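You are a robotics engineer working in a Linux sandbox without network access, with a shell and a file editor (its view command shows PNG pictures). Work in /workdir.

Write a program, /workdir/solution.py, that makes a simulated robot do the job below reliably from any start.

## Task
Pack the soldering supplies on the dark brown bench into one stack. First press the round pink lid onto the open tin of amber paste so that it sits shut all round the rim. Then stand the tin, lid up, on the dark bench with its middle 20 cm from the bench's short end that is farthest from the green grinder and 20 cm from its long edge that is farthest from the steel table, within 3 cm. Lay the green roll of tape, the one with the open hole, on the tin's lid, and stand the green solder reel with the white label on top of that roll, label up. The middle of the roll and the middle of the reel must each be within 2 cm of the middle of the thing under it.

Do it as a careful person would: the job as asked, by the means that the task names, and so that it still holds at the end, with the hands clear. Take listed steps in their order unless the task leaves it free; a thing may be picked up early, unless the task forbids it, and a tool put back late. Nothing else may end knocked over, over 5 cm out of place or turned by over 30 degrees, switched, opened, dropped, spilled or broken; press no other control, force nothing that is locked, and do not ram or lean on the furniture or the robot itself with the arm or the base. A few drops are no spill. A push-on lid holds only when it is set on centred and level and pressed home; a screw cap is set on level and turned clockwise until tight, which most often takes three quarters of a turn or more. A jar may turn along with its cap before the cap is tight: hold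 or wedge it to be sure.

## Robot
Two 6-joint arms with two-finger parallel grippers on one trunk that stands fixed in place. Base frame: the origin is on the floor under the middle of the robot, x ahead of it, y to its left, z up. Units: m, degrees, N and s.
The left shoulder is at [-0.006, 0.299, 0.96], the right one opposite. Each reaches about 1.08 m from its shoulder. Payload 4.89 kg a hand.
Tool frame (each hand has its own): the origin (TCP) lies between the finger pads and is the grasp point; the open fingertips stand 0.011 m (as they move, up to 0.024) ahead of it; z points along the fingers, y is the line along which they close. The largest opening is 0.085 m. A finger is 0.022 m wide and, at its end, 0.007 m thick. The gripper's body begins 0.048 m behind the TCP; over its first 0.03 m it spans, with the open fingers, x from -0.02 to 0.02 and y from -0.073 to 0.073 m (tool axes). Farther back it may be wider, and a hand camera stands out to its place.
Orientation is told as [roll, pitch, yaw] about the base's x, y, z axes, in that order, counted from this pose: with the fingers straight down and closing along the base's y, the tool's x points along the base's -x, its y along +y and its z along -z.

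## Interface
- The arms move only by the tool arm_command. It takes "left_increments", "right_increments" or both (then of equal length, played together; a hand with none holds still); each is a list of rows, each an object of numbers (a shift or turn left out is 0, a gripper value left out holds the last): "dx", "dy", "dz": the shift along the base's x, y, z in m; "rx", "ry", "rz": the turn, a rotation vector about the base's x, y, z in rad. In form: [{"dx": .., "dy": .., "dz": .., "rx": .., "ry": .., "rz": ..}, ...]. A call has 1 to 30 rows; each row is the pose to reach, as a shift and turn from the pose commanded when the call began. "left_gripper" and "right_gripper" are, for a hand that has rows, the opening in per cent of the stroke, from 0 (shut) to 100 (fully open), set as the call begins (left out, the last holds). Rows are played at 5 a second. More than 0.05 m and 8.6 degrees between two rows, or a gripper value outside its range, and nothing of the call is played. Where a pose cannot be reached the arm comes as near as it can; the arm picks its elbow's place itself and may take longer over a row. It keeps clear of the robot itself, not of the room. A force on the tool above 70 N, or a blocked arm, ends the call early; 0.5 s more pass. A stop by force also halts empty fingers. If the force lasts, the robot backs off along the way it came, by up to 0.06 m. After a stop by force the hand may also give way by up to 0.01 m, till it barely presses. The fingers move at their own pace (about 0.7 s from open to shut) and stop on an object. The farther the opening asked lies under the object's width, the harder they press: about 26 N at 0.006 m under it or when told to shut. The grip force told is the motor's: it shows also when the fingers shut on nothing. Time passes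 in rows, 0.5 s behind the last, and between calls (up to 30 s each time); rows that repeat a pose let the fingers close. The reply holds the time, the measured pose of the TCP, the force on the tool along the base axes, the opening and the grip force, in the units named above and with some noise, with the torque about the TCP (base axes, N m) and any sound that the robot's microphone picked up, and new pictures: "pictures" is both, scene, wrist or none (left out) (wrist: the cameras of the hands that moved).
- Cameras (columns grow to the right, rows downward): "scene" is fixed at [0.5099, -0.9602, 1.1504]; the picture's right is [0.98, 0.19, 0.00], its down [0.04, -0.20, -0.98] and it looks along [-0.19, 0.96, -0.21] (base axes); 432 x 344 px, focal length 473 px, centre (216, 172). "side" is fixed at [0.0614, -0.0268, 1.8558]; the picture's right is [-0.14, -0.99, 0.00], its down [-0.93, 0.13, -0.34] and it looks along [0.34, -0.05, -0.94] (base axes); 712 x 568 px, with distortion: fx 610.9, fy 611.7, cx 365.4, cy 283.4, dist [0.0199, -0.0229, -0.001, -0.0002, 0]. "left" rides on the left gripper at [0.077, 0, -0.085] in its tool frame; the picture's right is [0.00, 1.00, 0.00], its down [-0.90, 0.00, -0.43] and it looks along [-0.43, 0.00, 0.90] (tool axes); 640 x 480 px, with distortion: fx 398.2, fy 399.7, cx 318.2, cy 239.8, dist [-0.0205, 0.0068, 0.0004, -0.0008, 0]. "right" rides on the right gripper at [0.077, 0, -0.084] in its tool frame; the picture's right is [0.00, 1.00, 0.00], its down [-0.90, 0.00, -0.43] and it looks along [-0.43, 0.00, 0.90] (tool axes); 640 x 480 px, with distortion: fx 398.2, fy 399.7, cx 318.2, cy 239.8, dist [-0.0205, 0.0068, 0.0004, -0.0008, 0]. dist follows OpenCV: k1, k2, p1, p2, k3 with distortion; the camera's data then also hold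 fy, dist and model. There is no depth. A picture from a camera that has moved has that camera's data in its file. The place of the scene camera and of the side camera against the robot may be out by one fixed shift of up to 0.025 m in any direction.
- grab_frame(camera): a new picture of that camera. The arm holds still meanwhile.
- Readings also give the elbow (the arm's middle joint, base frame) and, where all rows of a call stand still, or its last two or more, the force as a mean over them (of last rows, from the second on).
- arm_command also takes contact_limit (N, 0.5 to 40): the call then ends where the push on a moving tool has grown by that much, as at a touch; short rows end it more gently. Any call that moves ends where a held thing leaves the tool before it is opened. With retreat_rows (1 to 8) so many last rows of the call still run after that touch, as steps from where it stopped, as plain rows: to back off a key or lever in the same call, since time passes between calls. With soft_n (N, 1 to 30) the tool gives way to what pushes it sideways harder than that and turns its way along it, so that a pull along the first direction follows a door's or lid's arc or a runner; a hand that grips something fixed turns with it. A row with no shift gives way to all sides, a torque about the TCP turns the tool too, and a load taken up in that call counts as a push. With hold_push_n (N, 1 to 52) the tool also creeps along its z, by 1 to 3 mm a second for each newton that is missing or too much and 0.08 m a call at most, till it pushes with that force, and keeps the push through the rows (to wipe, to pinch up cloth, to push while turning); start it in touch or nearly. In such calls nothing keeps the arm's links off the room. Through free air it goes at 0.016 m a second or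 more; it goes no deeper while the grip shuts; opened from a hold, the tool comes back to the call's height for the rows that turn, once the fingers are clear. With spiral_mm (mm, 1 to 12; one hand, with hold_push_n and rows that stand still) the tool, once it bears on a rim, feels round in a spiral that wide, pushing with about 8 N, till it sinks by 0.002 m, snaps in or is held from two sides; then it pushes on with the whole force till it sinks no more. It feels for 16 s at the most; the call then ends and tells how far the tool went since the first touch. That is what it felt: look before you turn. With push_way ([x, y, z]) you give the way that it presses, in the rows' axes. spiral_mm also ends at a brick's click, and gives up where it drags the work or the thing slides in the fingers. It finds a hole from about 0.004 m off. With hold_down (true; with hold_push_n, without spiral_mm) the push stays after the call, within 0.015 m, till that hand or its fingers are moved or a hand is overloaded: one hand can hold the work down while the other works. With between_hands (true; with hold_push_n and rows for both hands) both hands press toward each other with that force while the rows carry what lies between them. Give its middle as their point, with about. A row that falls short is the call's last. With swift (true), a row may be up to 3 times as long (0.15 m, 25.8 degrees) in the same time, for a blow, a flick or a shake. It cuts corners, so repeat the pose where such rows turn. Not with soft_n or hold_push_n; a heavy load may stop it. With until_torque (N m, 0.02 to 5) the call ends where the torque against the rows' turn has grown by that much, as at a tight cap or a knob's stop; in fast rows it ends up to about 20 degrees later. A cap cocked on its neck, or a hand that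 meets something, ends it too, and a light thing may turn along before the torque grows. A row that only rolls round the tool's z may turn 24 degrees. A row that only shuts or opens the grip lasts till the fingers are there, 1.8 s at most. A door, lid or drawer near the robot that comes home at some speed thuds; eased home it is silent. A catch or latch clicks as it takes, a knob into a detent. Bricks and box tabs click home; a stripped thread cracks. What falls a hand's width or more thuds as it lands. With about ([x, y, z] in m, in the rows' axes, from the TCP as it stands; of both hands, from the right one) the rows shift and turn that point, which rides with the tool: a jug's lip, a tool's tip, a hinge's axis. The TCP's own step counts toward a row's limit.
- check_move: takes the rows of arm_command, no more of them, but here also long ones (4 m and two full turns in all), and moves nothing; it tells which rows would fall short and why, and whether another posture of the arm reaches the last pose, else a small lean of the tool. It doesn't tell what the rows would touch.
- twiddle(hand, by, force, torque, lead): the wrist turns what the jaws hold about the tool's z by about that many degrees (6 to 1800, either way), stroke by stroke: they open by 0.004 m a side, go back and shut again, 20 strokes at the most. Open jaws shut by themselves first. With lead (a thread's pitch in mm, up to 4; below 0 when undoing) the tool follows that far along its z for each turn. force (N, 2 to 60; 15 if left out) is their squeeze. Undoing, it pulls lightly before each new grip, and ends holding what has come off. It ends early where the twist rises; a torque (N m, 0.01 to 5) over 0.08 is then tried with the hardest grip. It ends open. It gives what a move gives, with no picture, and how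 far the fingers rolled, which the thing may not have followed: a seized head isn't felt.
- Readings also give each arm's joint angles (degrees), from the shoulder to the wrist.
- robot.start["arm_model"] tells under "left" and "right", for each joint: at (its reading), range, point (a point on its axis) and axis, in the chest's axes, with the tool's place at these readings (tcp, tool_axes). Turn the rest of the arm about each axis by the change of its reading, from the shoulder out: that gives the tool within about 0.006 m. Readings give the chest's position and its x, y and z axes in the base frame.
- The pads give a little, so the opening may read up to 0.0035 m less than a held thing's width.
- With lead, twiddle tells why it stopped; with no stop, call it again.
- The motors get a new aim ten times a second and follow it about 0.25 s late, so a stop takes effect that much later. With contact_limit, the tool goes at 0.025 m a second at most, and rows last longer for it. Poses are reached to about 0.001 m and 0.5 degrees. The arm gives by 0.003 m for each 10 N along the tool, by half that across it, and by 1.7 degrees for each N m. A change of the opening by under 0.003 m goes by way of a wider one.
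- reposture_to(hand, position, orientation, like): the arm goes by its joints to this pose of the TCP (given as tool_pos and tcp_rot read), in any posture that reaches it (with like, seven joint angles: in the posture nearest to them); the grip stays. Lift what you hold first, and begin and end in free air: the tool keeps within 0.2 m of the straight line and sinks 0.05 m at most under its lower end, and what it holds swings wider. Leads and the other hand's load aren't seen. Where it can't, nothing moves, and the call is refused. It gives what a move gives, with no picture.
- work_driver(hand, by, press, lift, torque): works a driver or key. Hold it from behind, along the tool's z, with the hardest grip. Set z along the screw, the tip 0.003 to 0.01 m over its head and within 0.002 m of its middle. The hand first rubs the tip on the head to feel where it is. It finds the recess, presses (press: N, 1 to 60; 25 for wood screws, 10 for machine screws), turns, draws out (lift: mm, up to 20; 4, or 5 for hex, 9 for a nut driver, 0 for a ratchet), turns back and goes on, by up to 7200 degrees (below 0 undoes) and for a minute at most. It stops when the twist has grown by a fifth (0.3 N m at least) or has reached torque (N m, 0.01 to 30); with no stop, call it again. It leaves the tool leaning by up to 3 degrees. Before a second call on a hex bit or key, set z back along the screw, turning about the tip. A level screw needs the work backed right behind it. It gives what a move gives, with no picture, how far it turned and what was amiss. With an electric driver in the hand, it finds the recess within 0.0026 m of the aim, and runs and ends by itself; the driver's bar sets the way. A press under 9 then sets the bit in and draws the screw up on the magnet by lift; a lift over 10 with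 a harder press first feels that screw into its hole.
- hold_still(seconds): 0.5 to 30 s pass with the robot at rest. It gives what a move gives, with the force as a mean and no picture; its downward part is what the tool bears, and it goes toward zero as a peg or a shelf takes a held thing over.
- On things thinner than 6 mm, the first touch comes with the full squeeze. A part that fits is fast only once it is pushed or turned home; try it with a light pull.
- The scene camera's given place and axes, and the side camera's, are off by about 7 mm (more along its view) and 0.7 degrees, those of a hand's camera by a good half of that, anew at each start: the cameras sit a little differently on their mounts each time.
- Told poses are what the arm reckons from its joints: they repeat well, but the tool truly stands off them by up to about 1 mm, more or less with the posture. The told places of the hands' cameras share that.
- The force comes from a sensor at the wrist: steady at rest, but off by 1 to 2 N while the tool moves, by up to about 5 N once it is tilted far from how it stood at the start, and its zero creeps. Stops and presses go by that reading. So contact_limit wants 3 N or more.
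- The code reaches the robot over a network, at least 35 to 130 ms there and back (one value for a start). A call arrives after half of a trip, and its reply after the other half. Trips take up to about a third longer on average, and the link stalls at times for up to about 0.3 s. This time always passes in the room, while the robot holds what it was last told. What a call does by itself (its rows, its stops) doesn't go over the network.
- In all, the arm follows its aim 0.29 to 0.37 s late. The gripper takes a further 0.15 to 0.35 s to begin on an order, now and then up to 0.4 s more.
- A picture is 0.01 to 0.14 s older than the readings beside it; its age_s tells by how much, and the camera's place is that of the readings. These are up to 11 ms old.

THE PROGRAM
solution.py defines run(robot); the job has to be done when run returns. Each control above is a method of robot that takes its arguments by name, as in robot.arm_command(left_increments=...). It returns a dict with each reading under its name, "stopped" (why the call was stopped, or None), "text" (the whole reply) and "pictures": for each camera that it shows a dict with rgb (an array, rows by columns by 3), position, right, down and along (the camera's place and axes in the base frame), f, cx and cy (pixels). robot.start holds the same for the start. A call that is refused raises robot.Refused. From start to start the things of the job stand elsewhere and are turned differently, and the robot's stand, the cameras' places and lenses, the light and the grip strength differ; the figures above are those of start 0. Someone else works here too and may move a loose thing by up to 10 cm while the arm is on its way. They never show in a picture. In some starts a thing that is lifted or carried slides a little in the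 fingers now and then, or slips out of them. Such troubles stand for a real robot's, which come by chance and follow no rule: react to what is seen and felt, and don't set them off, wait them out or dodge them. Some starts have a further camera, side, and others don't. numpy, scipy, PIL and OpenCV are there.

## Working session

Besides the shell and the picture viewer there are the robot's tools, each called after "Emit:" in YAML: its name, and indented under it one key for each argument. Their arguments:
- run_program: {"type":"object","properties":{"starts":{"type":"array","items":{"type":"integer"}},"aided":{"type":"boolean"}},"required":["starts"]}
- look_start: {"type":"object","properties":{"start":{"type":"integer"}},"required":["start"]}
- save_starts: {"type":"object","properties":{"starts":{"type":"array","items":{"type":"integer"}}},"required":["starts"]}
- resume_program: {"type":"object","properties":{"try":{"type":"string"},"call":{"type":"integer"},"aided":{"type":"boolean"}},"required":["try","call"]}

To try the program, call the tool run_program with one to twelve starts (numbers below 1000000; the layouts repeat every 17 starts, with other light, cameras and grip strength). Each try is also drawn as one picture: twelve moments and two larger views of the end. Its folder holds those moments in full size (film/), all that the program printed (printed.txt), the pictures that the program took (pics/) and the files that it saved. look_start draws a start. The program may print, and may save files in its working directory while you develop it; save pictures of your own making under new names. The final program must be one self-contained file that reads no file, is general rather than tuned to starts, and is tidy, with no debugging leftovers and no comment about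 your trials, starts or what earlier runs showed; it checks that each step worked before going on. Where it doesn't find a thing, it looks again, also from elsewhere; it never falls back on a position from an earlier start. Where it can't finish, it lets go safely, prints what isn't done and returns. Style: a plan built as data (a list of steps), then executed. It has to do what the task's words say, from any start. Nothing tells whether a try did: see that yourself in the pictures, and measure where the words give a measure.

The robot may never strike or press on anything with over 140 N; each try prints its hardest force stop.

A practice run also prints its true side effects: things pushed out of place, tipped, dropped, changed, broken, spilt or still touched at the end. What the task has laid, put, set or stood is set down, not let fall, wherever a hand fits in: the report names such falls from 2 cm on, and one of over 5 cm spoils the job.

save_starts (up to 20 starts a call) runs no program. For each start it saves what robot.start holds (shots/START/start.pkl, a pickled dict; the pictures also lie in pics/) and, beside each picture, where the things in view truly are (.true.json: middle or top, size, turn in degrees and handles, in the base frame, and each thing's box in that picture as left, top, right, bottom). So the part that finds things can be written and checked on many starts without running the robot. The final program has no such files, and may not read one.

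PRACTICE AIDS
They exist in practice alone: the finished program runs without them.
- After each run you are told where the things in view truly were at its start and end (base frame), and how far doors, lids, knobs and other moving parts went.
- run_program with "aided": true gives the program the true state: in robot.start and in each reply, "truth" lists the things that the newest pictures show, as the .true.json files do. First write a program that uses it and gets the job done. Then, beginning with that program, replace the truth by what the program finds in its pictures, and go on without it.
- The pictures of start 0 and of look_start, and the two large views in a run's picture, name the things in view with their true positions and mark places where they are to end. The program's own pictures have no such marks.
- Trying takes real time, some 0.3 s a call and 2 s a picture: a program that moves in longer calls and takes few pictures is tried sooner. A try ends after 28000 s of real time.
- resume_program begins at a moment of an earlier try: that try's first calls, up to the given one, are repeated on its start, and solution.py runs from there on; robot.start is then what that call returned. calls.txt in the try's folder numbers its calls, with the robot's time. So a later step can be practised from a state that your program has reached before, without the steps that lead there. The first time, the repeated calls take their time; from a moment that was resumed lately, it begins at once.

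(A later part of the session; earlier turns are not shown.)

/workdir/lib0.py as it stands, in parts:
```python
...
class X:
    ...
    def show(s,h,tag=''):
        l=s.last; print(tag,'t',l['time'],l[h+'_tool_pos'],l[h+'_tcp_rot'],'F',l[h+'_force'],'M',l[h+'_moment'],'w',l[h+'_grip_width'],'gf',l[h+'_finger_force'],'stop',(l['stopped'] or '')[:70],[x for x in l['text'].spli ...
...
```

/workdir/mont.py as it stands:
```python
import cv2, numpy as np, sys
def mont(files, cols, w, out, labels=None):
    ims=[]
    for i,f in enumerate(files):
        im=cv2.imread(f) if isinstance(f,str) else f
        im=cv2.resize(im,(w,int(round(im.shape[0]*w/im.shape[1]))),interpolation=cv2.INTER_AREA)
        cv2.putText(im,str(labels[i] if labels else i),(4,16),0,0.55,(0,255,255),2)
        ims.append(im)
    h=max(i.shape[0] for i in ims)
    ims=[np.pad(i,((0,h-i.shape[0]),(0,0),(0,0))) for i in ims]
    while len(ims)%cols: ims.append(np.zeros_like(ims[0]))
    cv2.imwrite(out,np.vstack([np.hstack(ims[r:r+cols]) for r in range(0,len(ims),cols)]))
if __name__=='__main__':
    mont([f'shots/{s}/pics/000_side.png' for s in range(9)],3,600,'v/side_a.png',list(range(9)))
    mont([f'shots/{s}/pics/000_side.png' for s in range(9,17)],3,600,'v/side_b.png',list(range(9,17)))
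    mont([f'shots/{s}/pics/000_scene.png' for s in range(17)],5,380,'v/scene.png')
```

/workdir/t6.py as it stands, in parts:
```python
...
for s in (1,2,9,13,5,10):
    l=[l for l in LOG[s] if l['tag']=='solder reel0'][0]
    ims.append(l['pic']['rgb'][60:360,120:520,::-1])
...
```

View /workdir/v/wire.png

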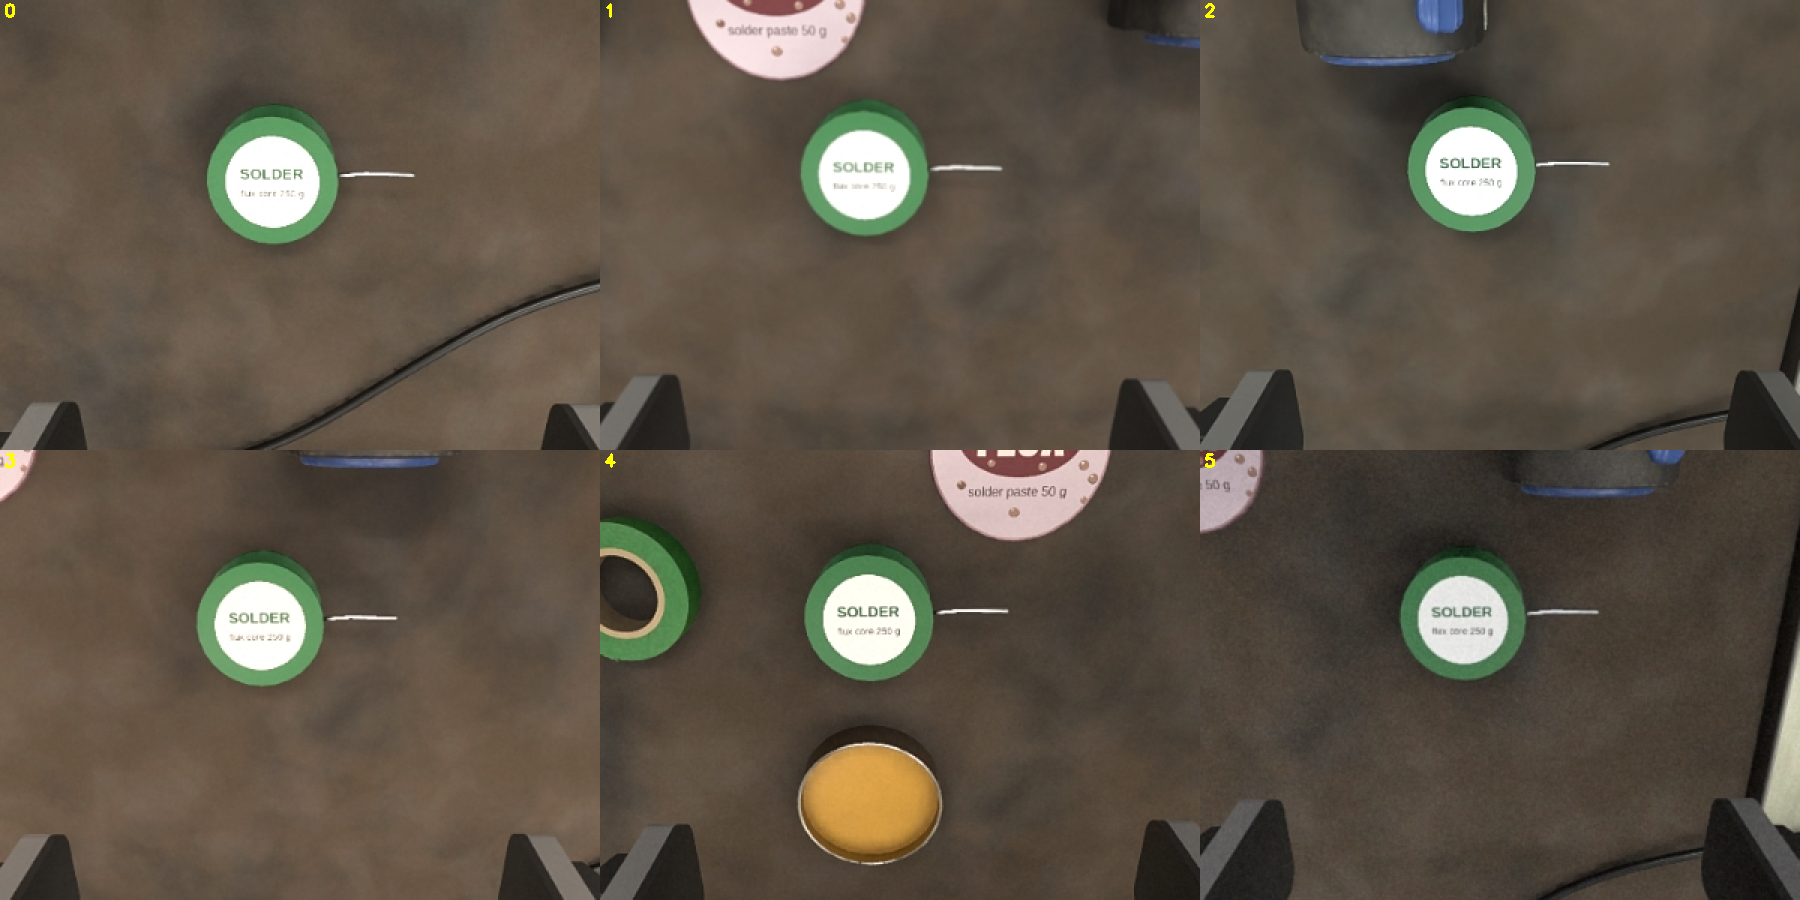

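```bash
cd /workdir; mkdir -p old; cp src/* old/; cat > src/a_head.py <<'EOF'
"""Pack the soldering supplies into one stack: lid on tin, tin to its spot, tape, reel.

The things are found with the hand cameras alone. Each is round and of a known size, so one
picture gives its place in space; a hand's camera is calibrated on the spot before that hand
grips anything. The steps are listed in PLAN, near the end of the file. Lengths are in m,
angles in degrees and forces in N, all in the base frame. A pose is the TCP's x, y, z, roll,
pitch and yaw.
"""
import copy
import math
from collections import Counter
from collections.abc import Callable
from dataclasses import dataclass, replace

import cv2
import numpy as np
from scipy import ndimage
from scipy.optimize import least_squares
from scipy.spatial.transform import Rotation


# ---------------------------------------------------------------- the things

@dataclass(frozen=True)
class Kind:
    """A round thing: its size, where it is gripped and how it shows from above."""
    name: str
    radius: float
    height: float
    grip: float     # height of the TCP over its top when it is gripped
    circle: float   # radius of the sharp circle on its top face by which it is measured
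    channel: int    # the colour channel in which that circle shows best
    ridge: bool     # the circle is a bright line, not the edge of a bright area
    pattern: tuple  # rings (from, to, colour, share of that colour; 0 for none of it)


TIN = Kind("open tin", 0.038, 0.020, 0.001, 0.03725, 2, True,
           ((0, 0.030, "amber", 0.9), (0.042, 0.047, "amber", 0)))
LID = Kind("lid", 0.040, 0.004, 0.0085, 0.0385, 1, False,
           ((0, 0.024, "maroon", 0.35), (0.031, 0.037, "pale", 0.9), (0.043, 0.047, "pale", 0)))
SHUT_TIN = replace(LID, name="shut tin", height=TIN.height + LID.height, grip=-0.003)
TAPE = Kind("tape", 0.031, 0.019, 0.003, 0.0205, 0, False,
            ((0, 0.015, "green", 0), (0.017, 0.021, "amber", 0.4), (0.023, 0.029, "green", 0.95)))
REEL = Kind("reel", 0.028, 0.032, -0.006, 0.020, 0, False,
            ((0, 0.016, "pale", 0.9), (0.022, 0.027, "green", 0.85)))

WIRE_REACH = 0.06     # the loose end of the solder stands out this far from the reel's axis
CLUTTER_HEIGHT = 0.07  # taken for whatever else is on the bench

STROKE = 0.085
FINGERTIPS = 0.011    # how far the open fingertips stand ahead of the TCP
CAMERA = np.array([0.077, 0.0, -0.085])       # a hand camera's nominal place in the tool frame
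CAMERA_AIM = np.array([-0.43, 0.0, 0.903])    # and the way it looks


class Setback(Exception):
    """Something went wrong that a fresh attempt may mend."""


# ---------------------------------------------------------------- geometry

UP = np.array([0.0, 0.0, 1.0])
HAND_DOWN = np.diag([-1.0, 1.0, -1.0])

# The map of the bench: rows run along x, columns along y.
CELL = 0.002
MAP_X = np.arange(0.1, 1.0, CELL)
MAP_Y = np.arange(-0.6, 0.6, CELL)
MAP = np.stack(np.meshgrid(MAP_X, MAP_Y, indexing="ij"), -1)


def norm(v):
    return float(np.linalg.norm(v))


def at_height(xy, z):
    """Points with the x and y of xy, at height z."""
    xy = np.asarray(xy, float)[..., :2]
    return np.concatenate([xy, np.full(xy.shape[:-1] + (1,), z)], -1)


def heading(angle):
    """The level direction at that angle from the x axis."""
    return np.stack([np.cos(np.radians(angle)), np.sin(np.radians(angle))], -1)


def axes_of(pose):
    return Rotation.from_euler("xyz", pose[3:], degrees=True).as_matrix() @ HAND_DOWN


def pose_with(point, in_tool, yaw, pitch=0.0):
    """The pose that brings a point of the tool frame to a point in space."""
    pose = np.r_[point, 0.0, pitch, yaw]
    pose[:3] -= axes_of(pose) @ in_tool
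    return pose


def raised(pose, by):
    return pose + by * np.eye(6)[2]


def between(start, corners, step, turn=7.0):
    """Poses from start through the corners, at most step and turn apart."""
    poses = []
    for end in corners:
        count = math.ceil(max(norm((end - start)[:3]) / step, norm((end - start)[3:]) / turn))
        poses += list(np.linspace(start, end, max(count, 1) + 1)[1:])
        start = end
    return poses


def on_map(layer, xy):
    """The values of a map layer at the points xy."""
    cells = (np.asarray(xy)[..., :2] - MAP[0, 0]) / CELL
    rows, columns = np.moveaxis(np.rint(cells).astype(int), -1, 0)
    return layer[rows.clip(0, len(MAP_X) - 1), columns.clip(0, len(MAP_Y) - 1)]


def map_distance(xy):
    """A map layer of the distance from xy."""
    return np.linalg.norm(MAP - xy[:2], axis=-1)


def room_around(taken):
    """A map layer of the distance from the nearest taken cell, negative among them."""
    taken = np.pad(taken, 1, constant_values=False)
    taken[0, 0] = True
    room = ndimage.distance_transform_edt(~taken) - ndimage.distance_transform_edt(taken)
    return room[1:-1, 1:-1] * CELL


def ring(inner, outer):
    """A kernel of the map's cells between two radii."""
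    reach = np.arange(-round(outer / CELL), round(outer / CELL) + 1) * CELL
    radius = np.hypot(reach[:, None], reach)
    return ((radius >= inner) & (radius <= outer)).astype(np.uint8)


EOF
cat > src/b_view.py <<'EOF'
# ---------------------------------------------------------------- seeing

@dataclass
class Disc:
    """The top face of a thing: its middle, its normal and the pixels on its circle."""
    top: np.ndarray
    normal: np.ndarray
    pixels: np.ndarray = None

    @property
    def xy(self):
        return self.top[:2]

    @property
    def tilt(self):
        return math.degrees(math.acos(min(1.0, self.normal[2])))


class View:
    """A hand camera's picture, with the pose of the hand that took it."""

    def __init__(self, picture, pose, opening, bench_z, mount=None):
        self.rgb = np.asarray(picture["rgb"], np.float32)
        self.focal = np.array([picture["f"], picture.get("fy", picture["f"])], float)
        self.centre = np.array([picture["cx"], picture["cy"]], float)
        self.dist = np.asarray(picture.get("dist", np.zeros(5)), float)
        self.tool_pos, self.tool_axes = pose[:3], axes_of(pose)
        told = np.column_stack([picture["right"], picture["down"], picture["along"]])
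        self.told_axes = Rotation.from_matrix(told).as_matrix()
        self.told_mount = np.r_[(picture["position"] - self.tool_pos) @ self.tool_axes, 0, 0, 0]
        self.set_mount(self.told_mount if mount is None else mount)
        self.free = np.ones(self.rgb.shape[:2], np.uint8)
        self.hide_fingers(opening, margin=25 if mount is None else 5)
        self.balanced = cv2.GaussianBlur(self.rgb, (0, 0), 0.8) / self.bench_colour(bench_z)

    def set_mount(self, mount):
        """mount: the camera's place in the tool frame, and its turn from the told axes."""
        self.pos = self.tool_pos + self.tool_axes @ mount[:3]
        self.axes = self.told_axes @ Rotation.from_rotvec(mount[3:]).as_matrix()

    def project(self, points):
        """Pixels of points in space; those far outside the view go far outside the picture."""
        local = (points - self.pos) @ self.axes
        x, y = np.moveaxis(local[..., :2] / np.maximum(local[..., 2:], 1e-3), -1, 0)
        k1, k2, p1, p2, k3 = self.dist
        r2 = np.minimum(x * x + y * y, 2.0)
        gain = 1 + r2 * (k1 + r2 * (k2 + r2 * k3))
        bent = np.stack([x * (gain + 2 * p1 * y) + p2 * (r2 + 2 * x * x),
                         y * (gain + 2 * p2 * x) + p1 * (r2 + 2 * y * y)], -1)
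        return np.clip(bent * self.focal + self.centre, -5000, 5000)

    def straighten(self, pixels):
        """The directions of pixels in the camera's own axes."""
        matrix = np.array([[self.focal[0], 0, self.centre[0]],
                           [0, self.focal[1], self.centre[1]], [0, 0, 1]])
        flat = cv2.undistortPoints(pixels.reshape(-1, 1, 2), matrix, self.dist)
        return at_height(flat.reshape(-1, 2), 1.0)

    def hide(self, corners, margin):
        """Leave out the pixels of a convex body, and a margin of pixels around them."""
        outline = cv2.convexHull(self.project(corners).astype(np.int32))
        self.free = self.free.copy()
        cv2.fillConvexPoly(self.free, outline, 0)
        cv2.polylines(self.free, [outline], True, 0, 2 * margin)

    def hide_fingers(self, opening, margin):
        inner = opening / 2
        outline = ((0.018, inner + 0.012), (-0.02, inner + 0.03), (-0.04, 0.075))
        for side in (-1, 1):
            corners = np.array([(x, side * y, z) for x in (-0.014, 0.014)
                                for z, outer in outline for y in (inner, outer)])
            self.hide(self.tool_pos + corners @ self.tool_axes.T, margin)

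    def without(self, kind, disc):
        """The same view with a held thing left out."""
        view = copy.copy(self)
        rim = disc.top + kind.radius * spokes_around(disc.normal)
        view.hide(np.r_[rim, rim - disc.normal * (kind.height + 0.004)], 5)
        return view

    def sample(self, image, points):
        """The image's values at a grid of points in space, and which of those are in sight."""
        pixels = self.project(points).astype(np.float32)
        return (cv2.remap(image, pixels, None, cv2.INTER_LINEAR, None, cv2.BORDER_REPLICATE),
                cv2.remap(self.free, pixels, None, cv2.INTER_NEAREST) > 0)

    def bench_colour(self, bench_z):
        """The prevailing dull colour ahead of the robot: it stands in for white balance."""
        values, seen = self.sample(self.rgb, at_height(MAP[MAP_X > 0.2][::2, ::2], bench_z))
        pixels = values[seen] if seen.sum() > 200 else self.rgb.reshape(-1, 3)
        red, green, blue = pixels.T
        dull = (green > 0.68 * red) & (green < 1.1 * red) & (blue > 0.6 * green)
        dull &= (blue < 1.05 * red) & (green > 25)
        if dull.sum() > 100:
            pixels = pixels[dull & (green < 1.5 * np.percentile(green[dull], 30))]
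        return np.maximum(np.median(pixels, 0), 1)

    def colours(self, points):
        """Which of the points show each of the things' colours, and which are in sight."""
        values, seen = self.sample(self.balanced, points)
        red, green, blue = np.moveaxis(values, -1, 0)
        return {"green": (green > 1.35 * red) & (green > 1.05 * blue),
                "amber": (green > 1.2) & (blue < 0.95 * green) & (red > 0.85 * green),
                "pale": (green > 1.55) & (blue > 0.95 * green) & (red > 0.65 * green),
                "maroon": (red > 1.25 * green) & (blue > 0.95 * green)}, seen

    def candidates(self, kind, z):
        """Places at height z that have the thing's rings of colour, the best first."""
        colours, seen = self.colours(at_height(MAP, z))
        score = np.ones(seen.shape, np.float32)
        for inner, outer, colour, share in kind.pattern:
            kernel = ring(inner, outer) / ring(inner, outer).sum()
            sight = cv2.filter2D(seen.astype(np.float32), -1, kernel)
            found = cv2.filter2D((colours[colour] & seen).astype(np.float32), -1, kernel)
            found /= np.maximum(sight, 0.25)
            score *= np.minimum(found / share, 1) if share else 1 - found
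        score = cv2.GaussianBlur(score, (0, 0), 1.0)
        peaks = np.argwhere((score > 0.3) & (score == cv2.dilate(score, np.ones((15, 15)))))
        peaks = sorted(map(tuple, peaks), key=lambda cell: -score[cell])
        return [at_height(MAP[cell], z) for cell in peaks[:3]]

    def trace(self, kind, top, normal, span):
        """Pixels on the thing's circle, sought within span of where it is thought to be."""
        spokes = spokes_around(normal)
        step = norm(top - self.pos) / self.focal[0] / 4
        margin = max(16, round(0.0025 / step))
        count = math.ceil(span / step) + margin
        radii = kind.circle + step * np.arange(-count, count + 1)
        plane = np.ascontiguousarray(self.rgb[..., kind.channel])
        profiles, seen = self.sample(plane, top + spokes[:, None] * radii[:, None])
        if kind.ridge:
            width = max(4.0, 0.0006 / step)
            profiles = ndimage.gaussian_filter1d(profiles, width, 1)
            response = -ndimage.gaussian_filter1d(profiles, width, 1, order=2) * 4 * width ** 2
        else:
            response = -ndimage.gaussian_filter1d(profiles, 3.0, 1, order=1) * 12
        best = response[:, margin:-margin].argmax(1) + margin
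        rows = np.arange(len(best))
        before, peak, after = (response[rows, best + k] for k in (-1, 0, 1))
        good = (peak > 6) & (peak >= before) & (peak >= after)
        good &= seen[rows, best - 8] & seen[rows, best + 8]
        shift = 0.5 * (before - after) / np.minimum(before - 2 * peak + after, -1e-6)
        radius = radii[best] + step * shift.clip(-1, 1)
        return self.project(top + spokes * radius[:, None])[good]

    def misses(self, radius, top, normal, directions):
        """By how many pixels the directions pass beside a circle in space."""
        rays = directions @ self.axes.T
        depth = ((top - self.pos) @ normal) / (rays @ normal)
        off = np.linalg.norm(self.pos + rays * depth[:, None] - top, axis=1) - radius
        return off * self.focal[0] / depth

    def measure(self, kind, top, normal=UP, fixed_z=False, tilts=False, span=0.008):
        """Fit the thing's circle near top. None if the picture doesn't bear it out."""
        def unpack(values):
            lean = np.r_[values[3:], 1.0] if tilts else UP
            return np.r_[values[:2], top[2] if fixed_z else values[2]], lean / norm(lean)

        values = np.r_[top, normal[:2] / normal[2]][:5 if tilts else 2 if fixed_z else 3]
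        for reach in (span, span / 2, 0.002):
            pixels = self.trace(kind, *unpack(values), reach)
            if len(pixels) < 30:
                return None
            directions = self.straighten(pixels)
            for scale in (3.0, 0.7):
                fit = least_squares(lambda v: self.misses(kind.circle, *unpack(v), directions),
                                    values, loss="cauchy", f_scale=scale, max_nfev=40,
                                    x_scale=np.r_[1, 1, 1, 30, 30][:len(values)])
                values = fit.x
            middle, lean = unpack(values)
            if norm((middle - top)[:2]) > 0.03 or abs(middle[2] - top[2]) > 0.06 or lean[2] < 0.7:
                return None
        close = abs(fit.fun) < 1.0 + 0.0003 * self.focal[0] / norm(top - self.pos)
        if close.sum() < max(35, 0.7 * len(pixels)):
            return None
        return Disc(middle, lean, pixels[close])

    def find(self, kind, feet):
        """The thing, wherever it stands in the view with its foot near one of the heights."""
        tops = []
        for foot in feet:
            for top in self.candidates(kind, foot + kind.height):
                disc = self.measure(kind, top)
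                if disc:
                    return disc
                tops.append(top)
        return next(filter(None, (self.measure(kind, top, tilts=True) for top in tops)), None)

    def wire_direction(self, reel):
        """The way in which the loose end of the solder points; zero if it doesn't show."""
        angles = np.arange(360)
        radii = np.linspace(REEL.radius + 0.008, WIRE_REACH - 0.006, 12)
        points = reel.xy + heading(angles)[:, None] * radii[:, None]
        values, seen = self.sample(self.balanced, at_height(points, reel.top[2] - REEL.height / 3))
        bright = values[..., 2] * seen
        ridge = bright - np.maximum(np.roll(bright, 6, 0), np.roll(bright, -6, 0))
        score = np.percentile(ndimage.maximum_filter1d(ridge, 7, 0, mode="wrap"), 25, axis=1)
        score = ndimage.uniform_filter1d(score, 5, mode="wrap")
        return heading(score.argmax()) * (score.max() > 0.3)


def spokes_around(normal):
    """Directions all round in the plane across a normal that points more or less up."""
    across = np.cross(normal, [1.0, 0, 0])
    across /= norm(across)
    return heading(np.arange(0, 360, 3)) @ np.array([across, np.cross(normal, across)])


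def fit_mount(kind, sightings):
    """A camera's mount and the top of a thing, from (view, disc) pairs; None if they clash."""
    told = np.mean([view.told_mount for view, _ in sightings], 0)
    directions = [view.straighten(disc.pixels) for view, disc in sightings]

    def misses(values):
        for view, _ in sightings:
            view.set_mount(told + values[:6])
        return [view.misses(values[9], values[6:9], UP, rays)
                for (view, _), rays in zip(sightings, directions)]

    def residuals(values):
        return np.concatenate(misses(values) + [values[:6] * 100])

    start = np.r_[np.zeros(6), sightings[0][1].top, kind.circle]
    values = least_squares(residuals, start, loss="soft_l1", f_scale=0.3, x_scale=1e-3).x
    if max(np.median(abs(off)) for off in misses(values)) > 0.9:
        return None
    return told + values[:6], values[6:9]


EOF
cat > src/c_bench.py <<'EOF'
# ---------------------------------------------------------------- the bench

class Bench:
    """The bench as the cameras have shown it: its height, a corner and what lies on it."""

    def __init__(self):
        self.z = 0.85
        self.z_seen = False
        self.corner = None
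        self.inward = None  # from the corner: away from the short end, away from the long edge
        self.clutter = np.zeros(MAP.shape[:2], bool)
        self.slant = np.full(MAP.shape[:2], np.inf)  # of the view that showed each cell

    @property
    def surface(self):
        """Which cells lie inside the two edges that meet at the corner."""
        if self.corner is None:
            return np.ones(MAP.shape[:2], bool)
        return ((MAP - self.corner) @ self.inward.T).min(-1) > 0.012

    def paint(self, view):
        """Note what is not bare bench, where this view shows it steeply or better than before."""
        values, seen = view.sample(view.balanced, at_height(MAP, self.z))
        shade = np.log(cv2.GaussianBlur(values, (0, 0), 0.7) + 0.05)
        coded = np.clip(shade * 60 + 128, 0, 255).astype(np.uint8)
        detail = cv2.absdiff(coded, cv2.medianBlur(coded, 15)).max(-1) / 60
        red, green, blue = np.moveaxis(shade, -1, 0)
        odd = (detail > 0.25) | (green > 0.7) | (abs(red - green) > 0.25) | (abs(blue - green) > 0.3)
        odd = cv2.morphologyEx((odd & seen).astype(np.uint8), cv2.MORPH_CLOSE, ring(0, 0.008))
        slant = map_distance(view.pos) / (view.pos[2] - self.z)
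        better = ndimage.binary_erosion(seen, iterations=3) & (slant < np.maximum(self.slant, 0.5))
        self.clutter[better] = odd[better]
        self.slant[better] = slant[better]

    def find_corner(self, view):
        """Seek the corner from which the tin's spot is measured; tell whether the view has it.

        The grinder stands at the far end, so the short end is the one by the robot. The steel
        table adjoins one long edge, so the other is the one with bare floor beyond it.
        """
        values, seen = view.sample(view.balanced, at_height(MAP, self.z))
        red, green, blue = np.moveaxis(np.log(cv2.GaussianBlur(values, (0, 0), 0.8) + 0.05), -1, 0)
        bare = seen & (abs(green) < 0.55) & (abs(red - green) < 0.2) & (abs(blue - green) < 0.25)

        def edge(outward, or_dark):
            def step(layer, cells):
                return np.roll(layer, -cells * np.array(outward), (0, 1))
            beyond = step(red - green, 2) - step(red - green, -2) > 0.22
            if or_dark:
                beyond |= step(green, 2) - step(green, -2) < -0.4
            return MAP[beyond & step(seen, 2) & step(bare, -2) & step(bare, -6)]

        def line(points, normal):
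            offsets = np.sort(points @ normal)
            counts = np.searchsorted(offsets, offsets + 0.008) - np.arange(len(offsets))
            if not len(offsets):
                return 0, 0.0
            first = counts.argmax()
            return counts[first], offsets[first:first + counts[first]].mean()

        end, best = edge((-1, 0), True), 0
        for side in (-1, 1):
            long_edge = edge((0, side), False)
            for angle in np.arange(-15, 15.1, 0.5):
                inward = heading(np.array([angle, angle - 90 * side]))
                counts, offsets = zip(line(end, inward[0]), line(long_edge, inward[1]))
                if min(counts) > 130 and sum(counts) > best:
                    best, self.corner, self.inward = sum(counts), offsets @ inward, inward
        return best > 0


EOF
cat > tv.py <<'EOF'
import pickle, sys, time, numpy as np
exec(''.join(open(f'src/{n}.py').read() for n in ('a_head','b_view','c_bench')))
NAME={'open tin':'flux tin','lid':'flux tin lid','shut tin':'flux tin lid','tape':'insulating tape','reel':'solder reel'}
def mk(l,mount=None):
    st=l['state']; h=l['cam']
    return View(l['pic'],np.r_[st[h+'_tool_pos'],st[h+'_tcp_rot']],st[h+'_grip_width'],0.84,mount)
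def true_top(l,k):
    t=l['truth'].get(NAME[k.name]); 
    if t is None: return None
    c=np.r_[t['centre'][:2],t['foot_top_z'][1]]
    if k is REEL: c[:2]-=0.016*heading(t['yaw'])
    return c
S=[1,2,3,4,5,6,9,10,11,13,14,15]
LOG={s:pickle.load(open(f'runs/009_start{s}/log.pkl','rb')) for s in S}
EOF
cat > t7.py <<'EOF'
exec(open('tv.py').read())
from mont import mont
ims=[]
for s in S:
    b=Bench(); b.z=0.84; L=LOG[s]; g=np.array(L[-1]['truth']['side bench']['top'][:2])+[0,-0.13]
    V=[mk(l) for l in L[2:8]]; D=[v.find(TIN,[0.84]) for v in V]; t=time.time(); m,top=fit_mount(TIN,list(zip(V,D))); tf=time.time()-t
    out=[]
    for mount in (None,m):
        for l in L[:2]:
            v=mk(l,mount); t=time.time(); ok=b.find_corner(v); tc=time.time()-t
            out.append(((b.corner+0.2*b.inward.sum(0)-g)*1000).round(0).tolist() if ok else None)
    for l in L[:2]: t=time.time(); b.paint(mk(l,m)); tp=time.time()-t
    w=[]
    for l in L:
        if l['tag'].startswith('solder reel'):
            v=mk(l,m); d=v.find(REEL,[0.84]); b.paint(v); u=v.wire_direction(d); w.append(round(np.degrees(np.arctan2(u[1],u[0]))))
    print(s,out,((top-true_top(L[-1],TIN))*1000).round(1),w,round(tf,2),round(tc,2),round(tp,2))
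    im=np.zeros(MAP.shape[:2]+(3,),np.uint8); im[np.isfinite(b.slant)]=60; im[b.clutter&b.surface]=255; im[b.clutter&~b.surface]=(0,0,120)
    c=np.array(L[-1]['truth']['tape measure']['centre'][:2]); p=lambda q:tuple(np.rint((q-MAP[0,0])/CELL).astype(int)[::-1].tolist())
    cv2.rectangle(im,p(c-[0.016,0.036]),p(c+[0.016,0.036]),(0,200,0),1)
    ims.append(np.ascontiguousarray(im[:340,80:560][::-1,::-1]))
mont(ims,4,480,'v/clut.png',S)
EOF
python t7.py
```

```text
1 [[1.0, 3.0], None, [1.0, 1.0], None] [0.7 0.4 0.1] [91, 89] 0.05 0.06 0.13
2 [[-1.0, 1.0], [-3.0, 2.0], [0.0, 1.0], [1.0, 2.0]] [-0.3 -0.  -1.5] [91, 90] 0.04 0.05 0.11
3 [[-7.0, 4.0], [-9.0, 0.0], [-1.0, 1.0], [-1.0, 2.0]] [ 0.   0.4 -1. ] [91, 89] 0.06 0.05 0.11
4 [[-3.0, 5.0], [-3.0, 3.0], [-1.0, 1.0], [1.0, 1.0]] [ 0.1 -0.4 -0.5] [91, 91] 0.04 0.05 0.12
5 [[-5.0, 5.0], [-2.0, 3.0], [-1.0, 1.0], [1.0, 3.0]] [-0.   0.3 -0.8] [91, 90] 0.04 0.05 0.12
6 [[7.0, 0.0], None, [-1.0, 1.0], None] [-0.2  0.1 -0.9] [91, 89] 0.02 0.04 0.08
9 [[-5.0, 5.0], [-5.0, 5.0], [-1.0, 1.0], [2.0, 2.0]] [ 0.2 -0.1 -0.5] [91, 90] 0.03 0.05 0.11
10 [[-3.0, 1.0], [-3.0, 3.0], [1.0, 1.0], [1.0, 2.0]] [0.6 0.7 0.3] [91, 89] 0.04 0.04 0.11
11 [[1.0, 1.0], None, [1.0, 1.0], None] [ 0.5 -0.1 -0.1] [91, 90] 0.03 0.04 0.1
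13 [[4.0, -0.0], [5.0, 2.0], [1.0, 1.0], [1.0, 1.0]] [-0.2  0.4 -0.4] [91, 89] 0.03 0.05 0.1
14 [[-3.0, 9.0], [-3.0, 209.0], [1.0, -1.0], [1.0, 1.0]] [ 0.1  0.1 -0.4] [] 0.04 0.05 0.1
15 [[-5.0, 8.0], [0.0, 8.0], [-1.0, 1.0], [1.0, 1.0]] [-0.3 -0.  -0.3] [91, 90] 0.04 0.05 0.11
```

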